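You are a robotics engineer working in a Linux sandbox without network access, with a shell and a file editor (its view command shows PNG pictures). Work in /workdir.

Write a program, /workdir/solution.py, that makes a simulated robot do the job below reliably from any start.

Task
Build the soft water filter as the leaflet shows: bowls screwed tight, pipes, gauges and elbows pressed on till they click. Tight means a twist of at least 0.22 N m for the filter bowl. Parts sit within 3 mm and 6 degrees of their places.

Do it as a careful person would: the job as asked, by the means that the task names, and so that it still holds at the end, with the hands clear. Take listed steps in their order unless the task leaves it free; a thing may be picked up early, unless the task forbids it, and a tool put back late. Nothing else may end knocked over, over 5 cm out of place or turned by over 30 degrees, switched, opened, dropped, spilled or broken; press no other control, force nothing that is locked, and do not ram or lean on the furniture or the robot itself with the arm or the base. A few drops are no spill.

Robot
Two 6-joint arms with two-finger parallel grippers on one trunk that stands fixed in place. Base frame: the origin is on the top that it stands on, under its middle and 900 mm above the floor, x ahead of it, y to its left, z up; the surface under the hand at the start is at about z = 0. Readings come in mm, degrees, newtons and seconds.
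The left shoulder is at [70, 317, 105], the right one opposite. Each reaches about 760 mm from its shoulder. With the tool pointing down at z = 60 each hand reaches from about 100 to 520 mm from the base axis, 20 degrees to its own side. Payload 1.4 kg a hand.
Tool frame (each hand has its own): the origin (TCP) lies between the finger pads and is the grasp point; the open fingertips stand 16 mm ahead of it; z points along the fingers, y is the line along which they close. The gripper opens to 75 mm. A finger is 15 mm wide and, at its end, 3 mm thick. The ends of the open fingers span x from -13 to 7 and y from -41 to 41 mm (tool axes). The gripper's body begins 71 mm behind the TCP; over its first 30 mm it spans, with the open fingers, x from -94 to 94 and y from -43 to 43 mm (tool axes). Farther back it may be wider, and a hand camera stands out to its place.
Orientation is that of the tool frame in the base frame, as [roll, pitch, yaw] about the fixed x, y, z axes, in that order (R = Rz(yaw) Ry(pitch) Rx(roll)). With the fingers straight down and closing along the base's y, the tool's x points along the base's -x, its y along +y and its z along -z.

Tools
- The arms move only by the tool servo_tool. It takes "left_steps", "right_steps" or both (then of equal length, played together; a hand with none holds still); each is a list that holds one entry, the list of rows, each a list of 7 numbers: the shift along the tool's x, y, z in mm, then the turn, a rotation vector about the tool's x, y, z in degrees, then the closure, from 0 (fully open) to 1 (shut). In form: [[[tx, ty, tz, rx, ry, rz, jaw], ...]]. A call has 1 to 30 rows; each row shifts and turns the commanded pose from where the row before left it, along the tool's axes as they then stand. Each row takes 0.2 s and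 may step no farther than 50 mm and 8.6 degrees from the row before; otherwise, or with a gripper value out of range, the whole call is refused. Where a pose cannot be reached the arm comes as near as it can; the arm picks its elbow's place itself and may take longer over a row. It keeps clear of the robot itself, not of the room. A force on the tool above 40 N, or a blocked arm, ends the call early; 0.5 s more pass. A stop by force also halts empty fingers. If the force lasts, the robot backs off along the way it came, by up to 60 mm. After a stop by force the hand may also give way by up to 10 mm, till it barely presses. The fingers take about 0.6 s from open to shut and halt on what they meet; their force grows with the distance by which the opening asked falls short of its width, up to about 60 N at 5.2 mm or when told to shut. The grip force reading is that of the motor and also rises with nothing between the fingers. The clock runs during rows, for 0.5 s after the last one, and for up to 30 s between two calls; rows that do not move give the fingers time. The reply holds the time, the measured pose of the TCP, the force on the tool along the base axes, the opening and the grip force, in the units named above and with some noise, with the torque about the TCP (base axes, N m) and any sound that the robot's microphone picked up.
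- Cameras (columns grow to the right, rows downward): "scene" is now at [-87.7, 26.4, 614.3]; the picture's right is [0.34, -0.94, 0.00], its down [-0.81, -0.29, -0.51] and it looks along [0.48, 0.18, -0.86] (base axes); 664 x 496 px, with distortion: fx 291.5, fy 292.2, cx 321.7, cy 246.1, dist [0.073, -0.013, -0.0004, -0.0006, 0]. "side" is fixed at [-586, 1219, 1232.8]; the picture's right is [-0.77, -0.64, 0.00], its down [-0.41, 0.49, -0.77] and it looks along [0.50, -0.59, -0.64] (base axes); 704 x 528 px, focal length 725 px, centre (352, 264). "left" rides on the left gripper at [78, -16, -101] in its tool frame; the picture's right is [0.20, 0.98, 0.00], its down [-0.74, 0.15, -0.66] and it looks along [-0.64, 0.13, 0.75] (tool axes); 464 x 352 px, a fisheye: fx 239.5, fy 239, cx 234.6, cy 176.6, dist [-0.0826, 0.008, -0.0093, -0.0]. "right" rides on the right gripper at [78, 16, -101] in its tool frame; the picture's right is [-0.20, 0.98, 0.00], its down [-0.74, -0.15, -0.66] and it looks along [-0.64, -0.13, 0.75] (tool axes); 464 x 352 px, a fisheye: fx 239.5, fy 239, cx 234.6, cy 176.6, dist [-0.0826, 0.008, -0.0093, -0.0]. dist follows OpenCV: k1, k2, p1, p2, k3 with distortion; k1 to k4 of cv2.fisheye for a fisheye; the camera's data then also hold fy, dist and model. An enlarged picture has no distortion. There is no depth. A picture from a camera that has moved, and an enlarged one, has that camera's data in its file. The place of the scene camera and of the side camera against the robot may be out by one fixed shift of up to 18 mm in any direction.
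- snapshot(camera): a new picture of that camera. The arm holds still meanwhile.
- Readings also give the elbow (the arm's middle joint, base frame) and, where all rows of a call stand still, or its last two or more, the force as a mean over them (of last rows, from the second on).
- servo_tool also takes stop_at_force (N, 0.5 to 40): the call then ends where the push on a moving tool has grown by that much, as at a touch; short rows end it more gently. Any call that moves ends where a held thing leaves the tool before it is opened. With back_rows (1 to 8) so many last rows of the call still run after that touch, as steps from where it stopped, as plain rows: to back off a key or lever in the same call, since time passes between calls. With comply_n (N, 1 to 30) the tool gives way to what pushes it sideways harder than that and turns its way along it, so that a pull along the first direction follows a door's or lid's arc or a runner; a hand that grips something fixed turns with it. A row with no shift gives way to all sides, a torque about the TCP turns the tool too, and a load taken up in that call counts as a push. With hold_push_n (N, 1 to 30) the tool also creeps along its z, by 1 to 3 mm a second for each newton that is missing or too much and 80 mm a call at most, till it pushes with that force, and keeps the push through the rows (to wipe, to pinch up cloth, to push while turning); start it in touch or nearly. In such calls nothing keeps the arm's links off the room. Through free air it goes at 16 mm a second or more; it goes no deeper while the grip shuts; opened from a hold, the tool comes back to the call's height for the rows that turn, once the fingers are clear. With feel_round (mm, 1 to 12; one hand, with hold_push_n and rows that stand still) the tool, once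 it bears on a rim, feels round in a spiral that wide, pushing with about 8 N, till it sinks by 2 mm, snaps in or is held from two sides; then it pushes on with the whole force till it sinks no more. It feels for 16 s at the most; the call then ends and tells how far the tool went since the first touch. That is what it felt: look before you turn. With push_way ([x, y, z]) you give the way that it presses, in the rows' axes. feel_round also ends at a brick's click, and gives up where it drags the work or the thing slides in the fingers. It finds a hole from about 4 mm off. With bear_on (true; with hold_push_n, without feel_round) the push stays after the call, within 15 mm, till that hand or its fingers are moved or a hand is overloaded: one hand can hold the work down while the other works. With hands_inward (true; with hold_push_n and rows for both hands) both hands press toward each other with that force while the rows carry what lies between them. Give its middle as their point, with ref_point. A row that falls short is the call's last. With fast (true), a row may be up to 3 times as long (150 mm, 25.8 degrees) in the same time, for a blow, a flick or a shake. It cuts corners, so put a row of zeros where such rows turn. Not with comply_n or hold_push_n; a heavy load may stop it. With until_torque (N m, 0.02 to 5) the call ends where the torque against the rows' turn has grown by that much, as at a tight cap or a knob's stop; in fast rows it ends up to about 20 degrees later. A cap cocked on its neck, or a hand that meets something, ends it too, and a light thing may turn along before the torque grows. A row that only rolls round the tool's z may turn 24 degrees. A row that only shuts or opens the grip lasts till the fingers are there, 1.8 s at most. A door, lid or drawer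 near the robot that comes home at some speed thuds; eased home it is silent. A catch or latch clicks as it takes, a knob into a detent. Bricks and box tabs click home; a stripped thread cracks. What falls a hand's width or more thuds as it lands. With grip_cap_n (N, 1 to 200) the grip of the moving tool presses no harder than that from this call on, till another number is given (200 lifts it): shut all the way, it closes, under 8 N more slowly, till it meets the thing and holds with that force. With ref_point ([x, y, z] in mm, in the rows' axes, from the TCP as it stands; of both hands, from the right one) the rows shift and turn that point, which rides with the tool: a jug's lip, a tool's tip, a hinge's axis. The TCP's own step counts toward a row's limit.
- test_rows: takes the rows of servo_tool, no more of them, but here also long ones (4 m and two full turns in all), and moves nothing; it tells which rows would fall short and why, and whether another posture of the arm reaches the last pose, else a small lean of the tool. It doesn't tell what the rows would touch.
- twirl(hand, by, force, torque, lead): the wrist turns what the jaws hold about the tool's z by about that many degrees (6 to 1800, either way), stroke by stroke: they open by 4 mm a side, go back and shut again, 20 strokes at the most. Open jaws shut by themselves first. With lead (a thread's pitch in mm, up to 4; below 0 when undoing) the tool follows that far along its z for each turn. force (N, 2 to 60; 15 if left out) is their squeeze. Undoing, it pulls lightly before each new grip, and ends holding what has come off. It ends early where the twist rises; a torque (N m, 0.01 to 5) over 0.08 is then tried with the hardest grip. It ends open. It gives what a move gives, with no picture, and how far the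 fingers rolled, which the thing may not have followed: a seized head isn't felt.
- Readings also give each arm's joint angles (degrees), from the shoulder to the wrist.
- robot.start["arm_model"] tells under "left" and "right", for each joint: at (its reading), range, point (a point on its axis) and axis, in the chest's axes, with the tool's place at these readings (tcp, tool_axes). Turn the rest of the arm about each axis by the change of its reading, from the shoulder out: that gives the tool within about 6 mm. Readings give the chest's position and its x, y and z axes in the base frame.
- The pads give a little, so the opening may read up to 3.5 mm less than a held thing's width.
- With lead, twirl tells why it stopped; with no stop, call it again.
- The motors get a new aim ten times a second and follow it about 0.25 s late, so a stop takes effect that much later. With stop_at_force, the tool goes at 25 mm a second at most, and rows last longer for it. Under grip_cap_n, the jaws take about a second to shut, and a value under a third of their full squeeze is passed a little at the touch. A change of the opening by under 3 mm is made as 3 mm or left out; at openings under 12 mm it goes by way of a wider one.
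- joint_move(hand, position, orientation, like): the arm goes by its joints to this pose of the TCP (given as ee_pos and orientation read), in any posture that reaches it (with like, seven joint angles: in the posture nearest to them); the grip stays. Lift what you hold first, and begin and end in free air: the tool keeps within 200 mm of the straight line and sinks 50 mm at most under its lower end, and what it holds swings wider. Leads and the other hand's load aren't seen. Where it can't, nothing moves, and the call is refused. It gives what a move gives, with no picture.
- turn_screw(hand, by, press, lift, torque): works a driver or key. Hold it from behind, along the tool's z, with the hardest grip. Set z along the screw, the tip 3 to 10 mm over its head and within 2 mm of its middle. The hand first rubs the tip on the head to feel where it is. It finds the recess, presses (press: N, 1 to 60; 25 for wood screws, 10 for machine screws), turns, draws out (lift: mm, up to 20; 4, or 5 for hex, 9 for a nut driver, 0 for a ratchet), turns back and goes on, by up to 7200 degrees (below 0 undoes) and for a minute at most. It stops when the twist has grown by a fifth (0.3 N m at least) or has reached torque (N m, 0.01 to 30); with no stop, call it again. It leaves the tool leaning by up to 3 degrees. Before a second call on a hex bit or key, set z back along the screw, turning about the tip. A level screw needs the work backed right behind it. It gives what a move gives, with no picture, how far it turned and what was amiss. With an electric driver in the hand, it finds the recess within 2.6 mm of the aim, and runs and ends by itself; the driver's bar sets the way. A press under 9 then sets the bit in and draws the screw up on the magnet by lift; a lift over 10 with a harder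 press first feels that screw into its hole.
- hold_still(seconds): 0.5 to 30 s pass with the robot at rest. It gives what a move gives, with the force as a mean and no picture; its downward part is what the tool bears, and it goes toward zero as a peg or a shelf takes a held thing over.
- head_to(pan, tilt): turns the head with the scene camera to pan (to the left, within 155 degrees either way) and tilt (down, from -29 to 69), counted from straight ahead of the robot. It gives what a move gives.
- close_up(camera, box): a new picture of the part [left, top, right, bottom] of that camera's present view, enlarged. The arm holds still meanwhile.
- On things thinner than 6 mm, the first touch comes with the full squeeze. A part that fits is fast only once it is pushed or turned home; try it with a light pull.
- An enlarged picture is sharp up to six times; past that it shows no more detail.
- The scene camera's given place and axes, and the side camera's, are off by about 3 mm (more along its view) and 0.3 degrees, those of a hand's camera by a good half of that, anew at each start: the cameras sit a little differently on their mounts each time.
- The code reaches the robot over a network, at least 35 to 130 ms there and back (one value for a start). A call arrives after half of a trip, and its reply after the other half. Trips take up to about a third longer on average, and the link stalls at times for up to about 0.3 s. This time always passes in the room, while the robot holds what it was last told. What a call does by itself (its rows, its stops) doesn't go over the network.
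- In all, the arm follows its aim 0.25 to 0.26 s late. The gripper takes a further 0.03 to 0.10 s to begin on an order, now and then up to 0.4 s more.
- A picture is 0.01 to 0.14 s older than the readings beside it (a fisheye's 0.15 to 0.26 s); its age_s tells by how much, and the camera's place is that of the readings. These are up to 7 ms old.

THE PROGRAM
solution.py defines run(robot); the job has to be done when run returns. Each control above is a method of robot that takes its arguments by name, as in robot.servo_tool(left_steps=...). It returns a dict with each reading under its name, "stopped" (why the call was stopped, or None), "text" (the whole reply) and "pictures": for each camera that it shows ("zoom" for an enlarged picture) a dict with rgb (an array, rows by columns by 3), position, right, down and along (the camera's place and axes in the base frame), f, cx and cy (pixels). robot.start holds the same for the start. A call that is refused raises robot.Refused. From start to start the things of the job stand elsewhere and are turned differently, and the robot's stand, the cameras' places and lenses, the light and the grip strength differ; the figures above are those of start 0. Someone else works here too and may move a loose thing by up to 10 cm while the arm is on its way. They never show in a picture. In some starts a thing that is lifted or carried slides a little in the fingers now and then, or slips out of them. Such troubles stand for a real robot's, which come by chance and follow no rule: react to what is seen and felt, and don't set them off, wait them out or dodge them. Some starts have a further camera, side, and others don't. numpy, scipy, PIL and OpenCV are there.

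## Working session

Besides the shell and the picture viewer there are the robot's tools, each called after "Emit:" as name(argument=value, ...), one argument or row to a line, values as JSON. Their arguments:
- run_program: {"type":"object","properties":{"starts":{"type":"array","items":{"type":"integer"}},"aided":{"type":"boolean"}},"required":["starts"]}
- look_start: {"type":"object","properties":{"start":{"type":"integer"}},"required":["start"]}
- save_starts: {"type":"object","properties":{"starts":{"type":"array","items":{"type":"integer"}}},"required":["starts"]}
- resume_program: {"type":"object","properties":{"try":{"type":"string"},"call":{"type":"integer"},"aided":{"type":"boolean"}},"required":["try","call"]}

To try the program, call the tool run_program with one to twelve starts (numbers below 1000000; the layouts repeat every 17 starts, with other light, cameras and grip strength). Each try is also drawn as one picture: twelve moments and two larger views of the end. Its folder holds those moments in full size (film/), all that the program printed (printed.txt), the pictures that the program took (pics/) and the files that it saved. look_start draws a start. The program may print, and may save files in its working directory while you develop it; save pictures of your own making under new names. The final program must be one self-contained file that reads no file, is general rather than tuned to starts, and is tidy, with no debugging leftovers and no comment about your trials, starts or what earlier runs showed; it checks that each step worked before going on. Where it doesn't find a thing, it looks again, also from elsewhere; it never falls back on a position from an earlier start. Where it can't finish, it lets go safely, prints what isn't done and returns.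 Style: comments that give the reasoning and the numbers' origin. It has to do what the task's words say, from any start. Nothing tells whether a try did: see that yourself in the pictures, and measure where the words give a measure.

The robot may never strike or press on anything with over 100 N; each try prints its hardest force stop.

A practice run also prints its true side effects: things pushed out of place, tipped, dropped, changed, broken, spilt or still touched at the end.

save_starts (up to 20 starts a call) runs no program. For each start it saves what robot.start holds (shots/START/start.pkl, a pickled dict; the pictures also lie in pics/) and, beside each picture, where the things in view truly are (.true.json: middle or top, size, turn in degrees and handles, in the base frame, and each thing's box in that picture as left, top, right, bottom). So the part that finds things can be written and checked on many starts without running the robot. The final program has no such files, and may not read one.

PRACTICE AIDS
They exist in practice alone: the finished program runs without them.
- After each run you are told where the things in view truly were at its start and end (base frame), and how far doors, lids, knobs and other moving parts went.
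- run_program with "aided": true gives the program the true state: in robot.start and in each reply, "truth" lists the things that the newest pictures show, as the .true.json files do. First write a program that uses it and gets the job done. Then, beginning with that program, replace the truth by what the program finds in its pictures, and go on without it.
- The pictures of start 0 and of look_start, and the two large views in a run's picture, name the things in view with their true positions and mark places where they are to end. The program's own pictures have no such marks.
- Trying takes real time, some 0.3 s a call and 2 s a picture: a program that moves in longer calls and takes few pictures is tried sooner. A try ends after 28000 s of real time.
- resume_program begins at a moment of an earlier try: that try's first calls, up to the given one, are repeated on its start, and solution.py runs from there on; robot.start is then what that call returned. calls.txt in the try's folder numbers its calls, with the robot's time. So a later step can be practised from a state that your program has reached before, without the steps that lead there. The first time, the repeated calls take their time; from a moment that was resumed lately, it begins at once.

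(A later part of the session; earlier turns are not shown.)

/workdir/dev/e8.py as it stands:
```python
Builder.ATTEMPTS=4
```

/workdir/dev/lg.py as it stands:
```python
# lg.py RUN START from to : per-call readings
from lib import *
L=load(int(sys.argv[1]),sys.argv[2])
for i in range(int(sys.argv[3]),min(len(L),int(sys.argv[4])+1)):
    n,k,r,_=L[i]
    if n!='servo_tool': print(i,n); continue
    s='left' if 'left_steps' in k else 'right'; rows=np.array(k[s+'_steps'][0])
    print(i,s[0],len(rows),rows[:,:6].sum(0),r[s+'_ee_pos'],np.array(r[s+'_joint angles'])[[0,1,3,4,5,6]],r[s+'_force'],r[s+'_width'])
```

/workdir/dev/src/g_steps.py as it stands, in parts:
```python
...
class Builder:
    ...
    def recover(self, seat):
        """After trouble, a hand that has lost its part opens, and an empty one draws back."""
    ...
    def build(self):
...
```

Emit:
run_program(
  starts=[24,25,26,27,28,29,30,31,32,33],
)

```text
start 24: the program ran to its end; ended at 1865 s after 1048 calls; force stops 0; side effects: none; picture: runs/023_start24/film.png
truly, at the start (base frame, mm): filter block middle [293.0, 188.0, 35.0], turned -91.0 degrees; sealing ring middle [291.0, -147.0, 19.0], turned -91.0 degrees; sediment cartridge middle [314.0, 487.0, 47.0], turned -91.0 degrees; sealing ring middle [289.0, -232.0, 19.0], turned -91.0 degrees; carbon cartridge middle [316.0, 572.0, 47.0], turned -91.0 degrees; sealing ring middle [389.0, -235.0, 19.0], turned -91.0 degrees; resin cartridge middle [313.0, 402.0, 47.0], turned -91.0 degrees; filter bowl middle [408.0, 400.0, 55.0], turned -91.0 degrees; filter bowl middle [409.0, 485.0, 55.0], turned -91.0 degrees; filter bowl middle [411.0, 570.0, 55.0], turned -91.0 degrees; inlet elbow middle [216.0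, 567.0, 26.0], turned -91.0 degrees; outlet elbow middle [199.0, -228.0, 26.0], turned -91.0 degrees; pressure gauge middle [214.0, 489.0, 27.0], turned -91.0 degrees; link pipe middle [213.0, 411.0, 25.0], turned -91.0 degrees; pressure gauge middle [201.0, -151.0, 27.0], turned -91.0 degrees; link pipe middle [391.0, -145.0, 25.0], turned -91.0 degrees
truly, at the end (base frame, mm): filter block middle [294.0, 188.0, 35.0], turned -91.0 degrees; sealing ring middle [328.0, 277.0, 42.0], turned -18.0 degrees; sediment cartridge middle [328.0, 277.0, 77.0], turned -136.0 degrees; sealing ring middle [326.0, 187.0, 42.0], turned -46.0 degrees; carbon cartridge middle [326.0, 187.0, 77.0], turned -106.0 degrees; sealing ring middle [323.0, 99.0, 42.0], turned -65.0 degrees; resin cartridge middle [324.0, 98.0, 77.0], turned -151.0 degrees; filter bowl middle [326.0, 187.0, 90.0], turned -114.0 degrees; filter bowl middle [324.0, 97.0, 90.0], turned 139.0 degrees; filter bowl middle [328.0, 277.0, 90.0], turned -146.0 degrees; inlet elbow middle [251.0, 337.0, 56.0], turned -91.0 degrees; outlet elbow middle [244.0, 42.0, 56.0], turned -91.0 degrees; pressure gauge middle [245.0, 91.0, 57.0], turned -91.0 degrees; link pipe middle [249.0, 233.0, 55.0], turned -91.0 degrees; pressure gauge middle [250.0, 287.0, 57.0], turned -91.0 degrees; link pipe middle [247.0, 145.0, 55.0], turned -91.0 degrees
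first link pipe: the left arm was stopped: out of reach
The filter is built.
cpu 283

start 25: the program ran to its end; ended at 264 s after 113 calls; force stops 0; side effects: none; picture: runs/023_start25/film.png
truly, at the start (base frame, mm): filter block middle [307.0, 188.0, 35.0], turned -90.0 degrees; sealing ring middle [312.0, -147.0, 19.0], turned -90.0 degrees; sediment cartridge middle [322.0, 488.0, 47.0], turned -90.0 degrees; sealing ring middle [312.0, -232.0, 19.0], turned -90.0 degrees; carbon cartridge middle [322.0, 573.0, 47.0], turned -90.0 degrees; sealing ring middle [412.0, -232.0, 19.0], turned -90.0 degrees; resin cartridge middle [322.0, 403.0, 47.0], turned -90.0 degrees; filter bowl middle [417.0, 403.0, 55.0], turned -90.0 degrees; filter bowl middle [417.0, 488.0, 55.0], turned -90.0 degrees; filter bowl middle [417.0, 573.0, 55.0], turned -90.0 degrees; inlet elbow middle [222.0, 565.0, 26.0], turned -90.0 degrees; outlet elbow middle [222.0, -230.0, 26.0], turned -90.0 degrees; pressure gauge middle [222.0, 488.0, 27.0], turned -90.0 degrees; link pipe middle [222.0, 410.0, 25.0], turned -90.0 degrees; pressure gauge middle [222.0, -152.0, 27.0], turned -90.0 degrees; link pipe middle [412.0, -142.0, 25.0], turned -90.0 degrees
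truly, at the end (base frame, mm): filter block middle [307.0, 188.0, 35.0], turned -90.0 degrees; sealing ring middle [339.0, 279.0, 42.0], turned -18.0 degrees; sediment cartridge middle [322.0, 488.0, 47.0], turned -90.0 degrees; sealing ring middle [339.0, 278.0, 47.0], turned 48.0 degrees; carbon cartridge middle [322.0, 573.0, 47.0], turned -90.0 degrees; sealing ring middle [412.0, -232.0, 19.0], turned -90.0 degrees; resin cartridge middle [322.0, 403.0, 47.0], turned -90.0 degrees; filter bowl middle [417.0, 403.0, 55.0], turned -90.0 degrees; filter bowl middle [417.0, 488.0, 55.0], turned -90.0 degrees; filter bowl middle [417.0, 573.0, 55.0], turned -90.0 degrees; inlet elbow middle [222.0, 565.0, 26.0], turned -90.0 degrees; outlet elbow middle [222.0, -230.0, 26.0], turned -90.0 degrees; pressure gauge middle [222.0, 488.0, 27.0], turned -90.0 degrees; link pipe middle [222.0, 410.0, 25.0], turned -90.0 degrees; pressure gauge middle [222.0, -152.0, 27.0], turned -90.0 degrees; link pipe middle [412.0, -142.0, 25.0], turned -90.0 degrees
sediment sealing ring: the ring is beside its seat
sediment sealing ring: the ring cannot be pressed down
sediment sealing ring: the ring cannot be pressed down
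sediment sealing ring: the ring cannot be pressed down
Not done: sediment sealing ring, carbon sealing ring, resin sealing ring, resin cartridge, carbon cartridge, sediment cartridge, resin bowl, carbon bowl, sediment bowl, first link pipe, second link pipe, inlet gauge, outlet gauge, inlet elbow, outlet elbow
cpu 85

start 26: the program ran to its end; ended at 2049 s after 1163 calls; force stops 0; side effects: none; picture: runs/023_start26/film.png
truly, at the start (base frame, mm): filter block middle [327.0, 187.0, 35.0], turned -89.0 degrees; sealing ring middle [334.0, -148.0, 19.0], turned -89.0 degrees; sediment cartridge middle [339.0, 487.0, 47.0], turned -89.0 degrees; sealing ring middle [335.0, -233.0, 19.0], turned -89.0 degrees; carbon cartridge middle [338.0, 572.0, 47.0], turned -89.0 degrees; sealing ring middle [435.0, -232.0, 19.0], turned -89.0 degrees; resin cartridge middle [340.0, 402.0, 47.0], turned -89.0 degrees; filter bowl middle [435.0, 403.0, 55.0], turned -89.0 degrees; filter bowl middle [434.0, 488.0, 55.0], turned -89.0 degrees; filter bowl middle [433.0, 573.0, 55.0], turned -89.0 degrees; inlet elbow middle [238.0, 564.0, 26.0], turned -89.0 degrees; outlet elbow middle [245.0, -231.0, 26.0], turned -89.0 degrees; pressure gauge middle [239.0, 486.0, 27.0], turned -89.0 degrees; link pipe middle [240.0, 408.0, 25.0], turned -89.0 degrees; pressure gauge middle [245.0, -154.0, 27.0], turned -89.0 degrees; link pipe middle [434.0, -142.0, 25.0], turned -89.0 degrees
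truly, at the end (base frame, mm): filter block middle [327.0, 188.0, 35.0], turned -90.0 degrees; sealing ring middle [358.0, 279.0, 42.0], turned -14.0 degrees; sediment cartridge middle [358.0, 278.0, 77.0], turned -119.0 degrees; sealing ring middle [359.0, 189.0, 42.0], turned -44.0 degrees; carbon cartridge middle [360.0, 188.0, 77.0], turned -104.0 degrees; sealing ring middle [361.0, 98.0, 42.0], turned 18.0 degrees; resin cartridge middle [359.0, 98.0, 77.0], turned -137.0 degrees; filter bowl middle [359.0, 188.0, 90.0], turned -118.0 degrees; filter bowl middle [360.0, 98.0, 90.0], turned 151.0 degrees; filter bowl middle [358.0, 278.0, 90.0], turned -128.0 degrees; inlet elbow middle [280.0, 335.0, 56.0], turned -90.0 degrees; outlet elbow middle [282.0, 40.0, 56.0], turned -89.0 degrees; pressure gauge middle [282.0, 89.0, 57.0], turned -90.0 degrees; link pipe middle [281.0, 231.0, 55.0], turned -89.0 degrees; pressure gauge middle [280.0, 285.0, 57.0], turned -89.0 degrees; link pipe middle [281.0, 143.0, 55.0], turned -89.0 degrees
carbon sealing ring: the carbon sealing ring does not sit as it should
carbon sealing ring: the carbon sealing ring does not sit as it should
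sediment bowl: the left hand does not get to its place
sediment bowl: the left hand does not get to its place
The filter is built.
cpu 332

start 27: the program ran to its end; ended at 1938 s after 1076 calls; force stops 0; side effects: none; picture: runs/023_start27/film.png
truly, at the start (base frame, mm): filter block middle [308.0, 189.0, 35.0], turned -91.0 degrees; sealing ring middle [305.0, -146.0, 19.0], turned -91.0 degrees; sediment cartridge middle [330.0, 488.0, 47.0], turned -91.0 degrees; sealing ring middle [303.0, -231.0, 19.0], turned -91.0 degrees; carbon cartridge middle [333.0, 573.0, 47.0], turned -91.0 degrees; sealing ring middle [403.0, -234.0, 19.0], turned -91.0 degrees; resin cartridge middle [328.0, 403.0, 47.0], turned -91.0 degrees; filter bowl middle [423.0, 401.0, 55.0], turned -91.0 degrees; filter bowl middle [425.0, 486.0, 55.0], turned -91.0 degrees; filter bowl middle [427.0, 571.0, 55.0], turned -91.0 degrees; inlet elbow middle [232.0, 568.0, 26.0], turned -91.0 degrees; outlet elbow middle [213.0, -227.0, 26.0], turned -91.0 degrees; pressure gauge middle [231.0, 491.0, 27.0], turned -91.0 degrees; link pipe middle [229.0, 413.0, 25.0], turned -91.0 degrees; pressure gauge middle [215.0, -149.0, 27.0], turned -91.0 degrees; link pipe middle [405.0, -144.0, 25.0], turned -91.0 degrees
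truly, at the end (base frame, mm): filter block middle [309.0, 190.0, 35.0], turned -91.0 degrees; sealing ring middle [343.0, 280.0, 42.0], turned -15.0 degrees; sediment cartridge middle [344.0, 279.0, 77.0], turned -121.0 degrees; sealing ring middle [341.0, 189.0, 42.0], turned -47.0 degrees; carbon cartridge middle [341.0, 190.0, 77.0], turned -106.0 degrees; sealing ring middle [338.0, 99.0, 42.0], turned -32.0 degrees; resin cartridge middle [340.0, 98.0, 77.0], turned -137.0 degrees; filter bowl middle [341.0, 189.0, 90.0], turned 158.0 degrees; filter bowl middle [339.0, 99.0, 90.0], turned 155.0 degrees; filter bowl middle [344.0, 279.0, 90.0], turned -133.0 degrees; inlet elbow middle [267.0, 338.0, 56.0], turned -92.0 degrees; outlet elbow middle [260.0, 43.0, 56.0], turned -91.0 degrees; pressure gauge middle [261.0, 93.0, 57.0], turned -91.0 degrees; link pipe middle [264.0, 235.0, 55.0], turned -91.0 degrees; pressure gauge middle [266.0, 289.0, 57.0], turned -92.0 degrees; link pipe middle [262.0, 147.0, 55.0], turned -91.0 degrees
The filter is built.
cpu 295

start 28: the program ran to its end; ended at 397 s after 195 calls; force stops 0; side effects: none; picture: runs/023_start28/film.png
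truly, at the start (base frame, mm): filter block middle [335.0, 180.0, 35.0], turned -90.0 degrees; sealing ring middle [340.0, -155.0, 19.0], turned -90.0 degrees; sediment cartridge middle [350.0, 480.0, 47.0], turned -90.0 degrees; sealing ring middle [340.0, -240.0, 19.0], turned -90.0 degrees; carbon cartridge middle [350.0, 565.0, 47.0], turned -90.0 degrees; sealing ring middle [440.0, -240.0, 19.0], turned -90.0 degrees; resin cartridge middle [350.0, 395.0, 47.0], turned -90.0 degrees; filter bowl middle [445.0, 395.0, 55.0], turned -90.0 degrees; filter bowl middle [445.0, 480.0, 55.0], turned -90.0 degrees; filter bowl middle [445.0, 565.0, 55.0], turned -90.0 degrees; inlet elbow middle [250.0, 558.0, 26.0], turned -90.0 degrees; outlet elbow middle [250.0, -238.0, 26.0], turned -90.0 degrees; pressure gauge middle [250.0, 480.0, 27.0], turned -90.0 degrees; link pipe middle [250.0, 402.0, 25.0], turned -90.0 degrees; pressure gauge middle [250.0, -160.0, 27.0], turned -90.0 degrees; link pipe middle [440.0, -150.0, 25.0], turned -90.0 degrees
truly, at the end (base frame, mm): filter block middle [335.0, 180.0, 35.0], turned -90.0 degrees; sealing ring middle [367.0, 269.0, 42.0], turned -18.0 degrees; sediment cartridge middle [350.0, 480.0, 47.0], turned -90.0 degrees; sealing ring middle [369.0, 179.0, 51.0], turned -46.0 degrees; carbon cartridge middle [350.0, 565.0, 47.0], turned -90.0 degrees; sealing ring middle [368.0, 179.0, 56.0], turned 16.0 degrees; resin cartridge middle [350.0, 395.0, 47.0], turned -90.0 degrees; filter bowl middle [445.0, 395.0, 55.0], turned -90.0 degrees; filter bowl middle [445.0, 480.0, 55.0], turned -90.0 degrees; filter bowl middle [445.0, 565.0, 55.0], turned -90.0 degrees; inlet elbow middle [250.0, 558.0, 26.0], turned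 -90.0 degrees; outlet elbow middle [250.0, -237.0, 26.0], turned -90.0 degrees; pressure gauge middle [250.0, 480.0, 27.0], turned -90.0 degrees; link pipe middle [250.0, 402.0, 25.0], turned -90.0 degrees; pressure gauge middle [250.0, -160.0, 27.0], turned -90.0 degrees; link pipe middle [440.0, -150.0, 25.0], turned -90.0 degrees
carbon sealing ring: the carbon sealing ring does not sit as it should
carbon sealing ring: the ring cannot be pressed down
carbon sealing ring: the ring cannot be pressed down
carbon sealing ring: the ring cannot be pressed down
Not done: carbon sealing ring, resin sealing ring, resin cartridge, carbon cartridge, sediment cartridge, resin bowl, carbon bowl, sediment bowl, first link pipe, second link pipe, inlet gauge, outlet gauge, inlet elbow, outlet elbow
cpu 118

start 29: the program ran to its end; ended at 501 s after 222 calls; force stops 0; side effects: none; picture: runs/023_start29/film.png
truly, at the start (base frame, mm): filter block middle [318.0, 188.0, 35.0], turned -91.0 degrees; sealing ring middle [314.0, -147.0, 19.0], turned -91.0 degrees; sediment cartridge middle [340.0, 488.0, 47.0], turned -91.0 degrees; sealing ring middle [312.0, -232.0, 19.0], turned -91.0 degrees; carbon cartridge middle [342.0, 573.0, 47.0], turned -91.0 degrees; sealing ring middle [412.0, -234.0, 19.0], turned -91.0 degrees; resin cartridge middle [338.0, 403.0, 47.0], turned -91.0 degrees; filter bowl middle [433.0, 400.0, 55.0], turned -91.0 degrees; filter bowl middle [435.0, 485.0, 55.0], turned -91.0 degrees; filter bowl middle [437.0, 570.0, 55.0], turned -91.0 degrees; inlet elbow middle [242.0, 567.0, 26.0], turned -91.0 degrees; outlet elbow middle [222.0, -227.0, 26.0], turned -91.0 degrees; pressure gauge middle [240.0, 490.0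, 27.0], turned -91.0 degrees; link pipe middle [238.0, 412.0, 25.0], turned -91.0 degrees; pressure gauge middle [224.0, -150.0, 27.0], turned -91.0 degrees; link pipe middle [415.0, -144.0, 25.0], turned -91.0 degrees
truly, at the end (base frame, mm): filter block middle [318.0, 188.0, 35.0], turned -91.0 degrees; sealing ring middle [352.0, 278.0, 42.0], turned -16.0 degrees; sediment cartridge middle [340.0, 488.0, 47.0], turned -91.0 degrees; sealing ring middle [350.0, 187.0, 42.0], turned -40.0 degrees; carbon cartridge middle [342.0, 573.0, 47.0], turned -91.0 degrees; sealing ring middle [350.0, 187.0, 47.0], turned 13.0 degrees; resin cartridge middle [338.0, 403.0, 47.0], turned -91.0 degrees; filter bowl middle [433.0, 400.0, 55.0], turned -91.0 degrees; filter bowl middle [435.0, 485.0, 55.0], turned -91.0 degrees; filter bowl middle [437.0, 570.0, 55.0], turned -91.0 degrees; inlet elbow middle [242.0, 567.0, 26.0], turned -91.0 degrees; outlet elbow middle [222.0, -227.0, 26.0], turned -91.0 degrees; pressure gauge middle [240.0, 490.0, 27.0], turned -91.0 degrees; link pipe middle [238.0, 412.0, 25.0], turned -91.0 degrees; pressure gauge middle [224.0, -150.0, 27.0], turned -91.0 degrees; link pipe middle [415.0, -144.0, 25.0], turned -91.0 degrees
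carbon sealing ring: the carbon sealing ring does not sit as it should
carbon sealing ring: the carbon sealing ring does not sit as it should
carbon sealing ring: the fingers have missed
carbon sealing ring: no hand can take the ring to its place
Not done: carbon sealing ring, resin sealing ring, resin cartridge, carbon cartridge, sediment cartridge, resin bowl, carbon bowl, sediment bowl, first link pipe, second link pipe, inlet gauge, outlet gauge, inlet elbow, outlet elbow
cpu 167

start 30: the program ran to its end; ended at 478 s after 173 calls; force stops 0; side effects: none; picture: runs/023_start30/film.png
truly, at the start (base frame, mm): filter block middle [287.0, 182.0, 35.0], turned -89.0 degrees; sealing ring middle [297.0, -153.0, 19.0], turned -89.0 degrees; sediment cartridge middle [298.0, 482.0, 47.0], turned -89.0 degrees; sealing ring middle [298.0, -238.0, 19.0], turned -89.0 degrees; carbon cartridge middle [296.0, 567.0, 47.0], turned -89.0 degrees; sealing ring middle [398.0, -236.0, 19.0], turned -89.0 degrees; resin cartridge middle [299.0, 397.0, 47.0], turned -89.0 degrees; filter bowl middle [394.0, 399.0, 55.0], turned -89.0 degrees; filter bowl middle [393.0, 484.0, 55.0], turned -89.0 degrees; filter bowl middle [391.0, 569.0, 55.0], turned -89.0 degrees; inlet elbow middle [196.0, 558.0, 26.0], turned -89.0 degrees; outlet elbow middle [208.0, -237.0, 26.0], turned -89.0 degrees; pressure gauge middle [198.0, 481.0, 27.0], turned -89.0 degrees; link pipe middle [199.0, 403.0, 25.0], turned -89.0 degrees; pressure gauge middle [207.0, -159.0, 27.0], turned -89.0 degrees; link pipe middle [397.0, -146.0, 25.0], turned -89.0 degrees
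truly, at the end (base frame, mm): filter block middle [287.0, 182.0, 35.0], turned -89.0 degrees; sealing ring middle [317.0, 273.0, 42.0], turned -12.0 degrees; sediment cartridge middle [298.0, 482.0, 47.0], turned -89.0 degrees; sealing ring middle [320.0, 182.0, 42.0], turned -38.0 degrees; carbon cartridge middle [296.0, 567.0, 47.0], turned -89.0 degrees; sealing ring middle [320.0, 182.0, 47.0], turned 16.0 degrees; resin cartridge middle [299.0, 397.0, 47.0], turned -89.0 degrees; filter bowl middle [394.0, 399.0, 55.0], turned -89.0 degrees; filter bowl middle [393.0, 484.0, 55.0], turned -89.0 degrees; filter bowl middle [391.0, 569.0, 55.0], turned -89.0 degrees; inlet elbow middle [196.0, 558.0, 26.0], turned -89.0 degrees; outlet elbow middle [208.0, -236.0, 26.0], turned -89.0 degrees; pressure gauge middle [198.0, 481.0, 27.0], turned -89.0 degrees; link pipe middle [199.0, 403.0, 25.0], turned -89.0 degrees; pressure gauge middle [207.0, -159.0, 27.0], turned -89.0 degrees; link pipe middle [397.0, -146.0, 25.0], turned -89.0 degrees
carbon sealing ring: the carbon sealing ring does not sit as it should
resin sealing ring: the fingers have missed
resin sealing ring: no hand can take the ring to its place
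resin sealing ring: no hand can take the ring to its place
resin sealing ring: no hand can take the ring to its place
Not done: resin sealing ring, resin cartridge, carbon cartridge, sediment cartridge, resin bowl, carbon bowl, sediment bowl, first link pipe, second link pipe, inlet gauge, outlet gauge, inlet elbow, outlet elbow
cpu 212

start 31: the program ran to its end; ended at 1755 s after 980 calls; force stops 0; side effects: none; picture: runs/023_start31/film.png
truly, at the start (base frame, mm): filter block middle [335.0, 180.0, 35.0], turned -90.0 degrees; sealing ring middle [340.0, -155.0, 19.0], turned -90.0 degrees; sediment cartridge middle [350.0, 480.0, 47.0], turned -90.0 degrees; sealing ring middle [340.0, -240.0, 19.0], turned -90.0 degrees; carbon cartridge middle [350.0, 565.0, 47.0], turned -90.0 degrees; sealing ring middle [440.0, -240.0, 19.0], turned -90.0 degrees; resin cartridge middle [350.0, 395.0, 47.0], turned -90.0 degrees; filter bowl middle [445.0, 395.0, 55.0], turned -90.0 degrees; filter bowl middle [445.0, 480.0, 55.0], turned -90.0 degrees; filter bowl middle [445.0, 565.0, 55.0], turned -90.0 degrees; inlet elbow middle [250.0, 558.0, 26.0], turned -90.0 degrees; outlet elbow middle [250.0, -238.0, 26.0], turned -90.0 degrees; pressure gauge middle [250.0, 480.0, 27.0], turned -90.0 degrees; link pipe middle [250.0, 402.0, 25.0], turned -90.0 degrees; pressure gauge middle [250.0, -160.0, 27.0], turned -90.0 degrees; link pipe middle [440.0, -150.0, 25.0], turned -90.0 degrees
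truly, at the end (base frame, mm): filter block middle [335.0, 181.0, 35.0], turned -90.0 degrees; sealing ring middle [366.0, 271.0, 42.0], turned -15.0 degrees; sediment cartridge middle [367.0, 271.0, 77.0], turned -120.0 degrees; sealing ring middle [368.0, 181.0, 42.0], turned -45.0 degrees; carbon cartridge middle [366.0, 181.0, 77.0], turned -105.0 degrees; sealing ring middle [366.0, 91.0, 42.0], turned -59.0 degrees; resin cartridge middle [366.0, 91.0, 77.0], turned -135.0 degrees; filter bowl middle [367.0, 90.0, 90.0], turned -112.0 degrees; filter bowl middle [367.0, 180.0, 90.0], turned 156.0 degrees; filter bowl middle [367.0, 270.0, 90.0], turned -130.0 degrees; inlet elbow middle [289.0, 328.0, 56.0], turned -90.0 degrees; outlet elbow middle [289.0, 33.0, 56.0], turned -90.0 degrees; pressure gauge middle [289.0, 83.0, 57.0], turned -90.0 degrees; link pipe middle [289.0, 225.0, 55.0], turned -90.0 degrees; pressure gauge middle [289.0, 279.0, 57.0], turned -90.0 degrees; link pipe middle [289.0, 137.0, 55.0], turned -90.0 degrees
The filter is built.
cpu 272

start 32: the program ran to its end; ended at 1971 s after 1165 calls; force stops 0; side effects: cf inlet is still touched; picture: runs/023_start32/film.png
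truly, at the start (base frame, mm): filter block middle [335.0, 180.0, 35.0], turned -90.0 degrees; sealing ring middle [340.0, -155.0, 19.0], turned -90.0 degrees; sediment cartridge middle [350.0, 480.0, 47.0], turned -90.0 degrees; sealing ring middle [340.0, -240.0, 19.0], turned -90.0 degrees; carbon cartridge middle [350.0, 565.0, 47.0], turned -90.0 degrees; sealing ring middle [440.0, -240.0, 19.0], turned -90.0 degrees; resin cartridge middle [350.0, 395.0, 47.0], turned -90.0 degrees; filter bowl middle [445.0, 395.0, 55.0], turned -90.0 degrees; filter bowl middle [445.0, 480.0, 55.0], turned -90.0 degrees; filter bowl middle [445.0, 565.0, 55.0], turned -90.0 degrees; inlet elbow middle [250.0, 558.0, 26.0], turned -90.0 degrees; outlet elbow middle [250.0, -238.0, 26.0], turned -90.0 degrees; pressure gauge middle [250.0, 480.0, 27.0], turned -90.0 degrees; link pipe middle [250.0, 402.0, 25.0], turned -90.0 degrees; pressure gauge middle [250.0, -160.0, 27.0], turned -90.0 degrees; link pipe middle [440.0, -150.0, 25.0], turned -90.0 degrees
truly, at the end (base frame, mm): filter block middle [331.0, 185.0, 35.0], turned -90.0 degrees; sealing ring middle [362.0, 276.0, 42.0], turned -16.0 degrees; sediment cartridge middle [363.0, 275.0, 77.0], turned -135.0 degrees; sealing ring middle [363.0, 185.0, 42.0], turned -48.0 degrees; carbon cartridge middle [363.0, 185.0, 77.0], turned -120.0 degrees; sealing ring middle [363.0, 96.0, 42.0], turned 15.0 degrees; resin cartridge middle [363.0, 95.0, 77.0], turned -152.0 degrees; filter bowl middle [363.0, 95.0, 90.0], turned -145.0 degrees; filter bowl middle [363.0, 185.0, 90.0], turned 153.0 degrees; filter bowl middle [363.0, 275.0, 90.0], turned -142.0 degrees; inlet elbow middle [244.0, 431.0, 176.0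], turned -130.0 degrees; outlet elbow middle [250.0, -238.0, 26.0], turned -90.0 degrees; pressure gauge middle [285.0, 87.0, 57.0], turned -90.0 degrees; link pipe middle [285.0, 229.0, 55.0], turned -90.0 degrees; pressure gauge middle [285.0, 283.0, 57.0], turned -90.0 degrees; link pipe middle [285.0, 141.0, 55.0], turned -90.0 degrees
carbon sealing ring: the carbon sealing ring does not sit as it should
inlet elbow: the left arm was stopped: out of reach
inlet elbow: the left arm was stopped: out of reach
inlet elbow: the left arm was stopped: out of reach
inlet elbow: the left arm was stopped: out of reach
Not done: inlet elbow, outlet elbow
cpu 318

start 33: the program ran to its end; ended at 1694 s after 874 calls; force stops 0; side effects: none; picture: runs/023_start33/film.png
truly, at the start (base frame, mm): filter block middle [300.0, 187.0, 35.0], turned -92.0 degrees; sealing ring middle [295.0, -148.0, 19.0], turned -92.0 degrees; sediment cartridge middle [324.0, 486.0, 47.0], turned -92.0 degrees; sealing ring middle [292.0, -233.0, 19.0], turned -92.0 degrees; carbon cartridge middle [327.0, 571.0, 47.0], turned -92.0 degrees; sealing ring middle [392.0, -236.0, 19.0], turned -92.0 degrees; resin cartridge middle [321.0, 401.0, 47.0], turned -92.0 degrees; filter bowl middle [416.0, 398.0, 55.0], turned -92.0 degrees; filter bowl middle [419.0, 483.0, 55.0], turned -92.0 degrees; filter bowl middle [422.0, 568.0, 55.0], turned -92.0 degrees; inlet elbow middle [227.0, 567.0, 26.0], turned -92.0 degrees; outlet elbow middle [202.0, -228.0, 26.0], turned -92.0 degrees; pressure gauge middle [224.0, 489.0, 27.0], turned -92.0 degrees; link pipe middle [222.0, 411.0, 25.0], turned -92.0 degrees; pressure gauge middle [204.0, -150.0, 27.0], turned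 -92.0 degrees; link pipe middle [395.0, -146.0, 25.0], turned -92.0 degrees
truly, at the end (base frame, mm): filter block middle [301.0, 187.0, 35.0], turned -92.0 degrees; sealing ring middle [335.0, 276.0, 42.0], turned -22.0 degrees; sediment cartridge middle [335.0, 277.0, 77.0], turned -122.0 degrees; sealing ring middle [333.0, 186.0, 42.0], turned -46.0 degrees; carbon cartridge middle [332.0, 187.0, 77.0], turned -107.0 degrees; sealing ring middle [329.0, 97.0, 42.0], turned -91.0 degrees; resin cartridge middle [329.0, 97.0, 77.0], turned -152.0 degrees; filter bowl middle [333.0, 186.0, 90.0], turned -121.0 degrees; filter bowl middle [330.0, 96.0, 90.0], turned 158.0 degrees; filter bowl middle [335.0, 276.0, 90.0], turned -116.0 degrees; inlet elbow middle [227.0, 567.0, 26.0], turned -92.0 degrees; outlet elbow middle [202.0, -228.0, 26.0], turned -92.0 degrees; pressure gauge middle [225.0, 490.0, 27.0], turned -92.0 degrees; link pipe middle [256.0, 233.0, 56.0], turned -92.0 degrees; pressure gauge middle [205.0, -150.0, 27.0], turned -92.0 degrees; link pipe middle [395.0, -146.0, 25.0], turned -92.0 degrees
first link pipe: the left arm was stopped: out of reach
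first link pipe: the left arm was stopped: out of reach
first link pipe: the left hand does not get to its place
first link pipe: the left hand does not get to its place
Not done: first link pipe, second link pipe, inlet gauge, outlet gauge, inlet elbow, outlet elbow
cpu 258
```

```bash
cd /workdir/dev
for s in 25 28 29 30; do echo == $s; grep "lowered \[\|review\|flattened\|SEAT\|askew\|#" ../runs/023_start$s/trace.txt | awk '/Not done/{exit} {print}' | head -22 | cut -c1-125; done
```

```text
== 25
  50  SEAT sediment sealing ring left [ 317.1 -155.4   14.2] pitch 22 yaw -45.0 29.8 cost 0.16 1.6 2.9
  70    lowered [-0.2 -0.5  2.6]
  74    askew? [ 7.   1.7 14.3] 21.8 s0.51 c0.71 v0.55 q0.40 n36 0.40
  74    review [ 7.   1.7 14.3] 21.8 0.50 s0.51 c0.71 v0.55 q0.40 n36
  74  # sediment sealing ring: the ring is beside its seat
  76  SEAT sediment sealing ring left [ 317.3 -240.9   14.2] pitch 45 yaw -120.0 14.8 cost 1.7 2.2 2.6
  98    lowered [ 1.7 -0.5  0.9]
 102    review [0.9 0.4 4.2] 0.48 -0.00 s0.93 c0.99 v0.43 q0.79 n51
 102  # sediment sealing ring: the ring cannot be pressed down
 107    review [0.5 0.1 4.3] 0.75 -0.01 s0.86 c0.98 v0.44 q0.74 n48
 107  # sediment sealing ring: the ring cannot be pressed down
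 112    review [0.5 0.2 4.3] 0.68 -0.00 s0.86 c0.97 v0.44 q0.74 n48
 112  # sediment sealing ring: the ring cannot be pressed down
== 28
  50  SEAT sediment sealing ring left [ 342.8 -145.6   18.6] pitch 22 yaw -30.0 30.0 cost 0.16 1.6 2.8
  81    lowered [0.1 0.7 0.2]
  85    review [ 0.3 -0.8 -0.3] 0.62 -0.00 s0.98 c0.80 v0.45 q0.75 n56
  86  SEAT carbon sealing ring right [ 342.9 -230.5   18.6] pitch 30 yaw 15.0 60.0 cost 0.52 1.6 3.1
 108    lowered [1.6 0.7 4.7]
 112    askew? [0.9 0.  7.7] 16.1 s0.95 c0.90 v0.67 q0.88 n82 0.62
 112    review [0.9 0.  7.7] 16.1 1.0 s0.95 c0.90 v0.67 q0.88 n82
 117    flattened [-2.7 -2.3  1.2] [0.4, 0.7, 4.0]
 120    review [ 0.9 -0.3  7.7] 16.4 1.0 s0.94 c0.90 v0.66 q0.87 n80
 125    flattened [-2.8 -2.8  1.7] [0.3, -0.2, 2.8]
 128    review [ 1.  -0.5  7.8] 16.5 1.1 s0.92 c0.89 v0.67 q0.85 n79
 137    flattened [-3.4 -1.9  0.7] [-0.9, -1.9, 5.6]
 138  # carbon sealing ring: the carbon sealing ring does not sit as it should
 140  SEAT carbon sealing ring right [ 443.2 -230.6   18.6] pitch 38 yaw -45.0 60.0 cost 1.1 2.1 2.7
 179    lowered [-0.4  1.   4.3]
 183    askew? [ 2.5 -0.4 10.6] 18.5 s0.50 c0.84 v0.86 q0.44 n55 0.53
 183    review [1.4 0.  2.4] 1.9 -0.02 s0.53 c0.44 v0.47 q0.31 n32
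 183  # carbon sealing ring: the ring cannot be pressed down
 188    askew? [ 0.9  0.3 13.7] 23.1 s0.53 c0.70 v0.67 q0.42 n46 0.51
 188    review [1.5 1.5 5.9] 3.4 -0.04 s0.51 c0.56 v0.35 q0.25 n23
 188  # carbon sealing ring: the ring cannot be pressed down
 193    askew? [ 0.7 -0.5 14.8] 19.4 s0.93 c0.85 v0.73 q0.83 n87 0.47
== 29
  50  SEAT sediment sealing ring left [ 323.5 -138.9   19.7] pitch 22 yaw -45.0 29.0 cost 0.16 1.6 2.9
  72    lowered [ 1.4  0.4 -0.1]
  76    review [-0.1  1.   0.2] 0.80 -0.00 s0.96 c0.89 v0.39 q0.69 n48
  77  SEAT carbon sealing ring right [ 322.  -224.2   19.7] pitch 38 yaw 15.0 59.0 cost 1.1 1.6 2.7
  98    lowered [ 0.4 -1.3  1.6]
 102    askew? [0.9 0.6 5.6] 13.2 s0.74 c0.95 v0.52 q0.72 n49 0.50
 102    review [0.9 0.6 5.6] 13.2 0.09 s0.74 c0.95 v0.52 q0.72 n49
 109    flattened [-1.1  0.1  1.6] [1.5, 1.6, 4.6]
 112    review [ 0.3 -0.9  7.6] 16.6 -0.93 s0.97 c0.95 v0.73 q0.93 n90
 118    flattened [-0.7  1.4  1.5] [0.3, 1.0, 3.9]
 121    askew? [ 1.2 -1.3  8.6] 18.0 s0.94 c0.95 v0.67 q0.91 n81 0.56
 121    review [ 1.2 -1.3  8.6] 18.0 0.16 s0.94 c0.95 v0.67 q0.91 n81
 127    flattened [-1.9 -0.8  0.9] [-0.3, 0.1, 3.2]
 128  # carbon sealing ring: the carbon sealing ring does not sit as it should
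 130  SEAT carbon sealing ring right [ 422.2 -226.2   19.7] pitch 38 yaw -45.0 59.0 cost 1.1 2.0 2.7
 168    lowered [0.6 0.5 4.4]
 173    askew? [1.9 1.7 4.2] 13.7 s0.80 c0.85 v0.38 q0.54 n39 0.63
 173    review [1.9 1.7 4.2] 13.7 0.63 s0.80 c0.85 v0.38 q0.54 n39
 182    flattened [-1.3 -1.6  5.4] [0.5, -0.1, 3.1]
 185    askew? [-2.   0.7  4.5] 7.3 s0.60 c0.84 v0.55 q0.53 n42 0.61
 185    review [-0.3  2.   0.8] 9.2 1.6 s0.61 c0.89 v0.48 q0.55 n38
 194    flattened [-1.9 -0.1  5.9] [0.8, 1.6, 4.0]
== 30
  45  SEAT sediment sealing ring left [ 286.5 -155.1   25.4] pitch 22 yaw -45.0 31.0 cost 0.16 1.6 2.9
  65    lowered [ 0.2 -0.6  0.1]
  69    review [-0.2  0.7  0.1] 0.88 -0.00 s0.94 c0.89 v0.41 q0.71 n49
  70  SEAT carbon sealing ring right [ 288.1 -240.1   25.4] pitch 30 yaw 15.0 61.0 cost 0.52 1.6 2.7
  92    lowered [ 0.2 -0.3  3.5]
  96    askew? [ 1.1 -0.2  7.7] 16.5 s0.93 c0.90 v0.70 q0.87 n84 0.41
  96    review [ 1.1 -0.2  7.7] 16.5 1.1 s0.93 c0.90 v0.70 q0.87 n84
 101    flattened [-3.4 -3.3  0.7] [-1.0, 0.3, 6.3]
 104    review [ 1.1 -0.4  7.8] 16.7 1.4 s0.95 c0.91 v0.67 q0.89 n82
 113    flattened [-3.1 -1.7  0.9] [-0.1, 0.1, 6.3]
 116    review [ 1.3 -0.6  7.9] 16.7 1.8 s0.97 c0.92 v0.67 q0.91 n83
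 121    flattened [-0.5 -0.6 13.4] [-0.8, -2.3, 9.1]
 122  # carbon sealing ring: the carbon sealing ring does not sit as it should
 124  SEAT carbon sealing ring right [ 388.1 -238.5   25.4] pitch 30 yaw -45.0 61.0 cost 0.52 2.3 2.7
 151    lowered [-0.4  0.3  4.8]
 155    askew? [-1.  -2.1  5. ] 6.0 s0.56 c0.89 v0.56 q0.51 n40 0.71
 155    review [-0.2  0.4  0.3] 1.3 -0.00 s0.71 c0.95 v0.38 q0.53 n35
 156  SEAT resin sealing ring left [308.9 179.6  56.3] pitch 22 yaw 46.1 -74.0 cost 0.16 4.4 3.0
 166  # resin sealing ring: the fingers have missed
 168  # resin sealing ring: no hand can take the ring to its place
 170  # resin sealing ring: no hand can take the ring to its place
 172  # resin sealing ring: no hand can take the ring to its place
```

```bash
cd /workdir && ls dev dev/src && wc -l dev/src/*
```

```text
dev:
__pycache__
_all.py
b.sh
ba.pkl
ba.py
ba2.pkl
ba2.py
ba3.py
base.py
dims.py
e1.py
e2.py
e3.py
e4.py
e5.py
e6.py
e7.py
e8.py
err1.pkl
err1.py
err2.py
err3.py
g_old.txt
kin.py
lag.pkl
lg.py
lib.py
mont.py
sh.py
src
src_ctx3
sub.py
t1.py
t10.py
t11.py
t12.py
t13.py
t14.py
t15.py
t16.py
t17.py
t18.py
t19.py
t2.py
t20.py
t21.py
t22.py
t23.py
t24.py
t3.py
t4.py
t5.py
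t6.py
t7.py
t8.py
t9.py
tools.py
tr.sh
wrap.py
x1.py
x2.py
x3.py
x4.py
x5.py

dev/src:
a_head.py
b_shapes.py
c_vision.py
d_arm.py
e_bench.py
f_plan.py
g_steps.py
   93 dev/src/a_head.py
  297 dev/src/b_shapes.py
  276 dev/src/c_vision.py
  308 dev/src/d_arm.py
  223 dev/src/e_bench.py
  181 dev/src/f_plan.py
  446 dev/src/g_steps.py
 1824 total
```

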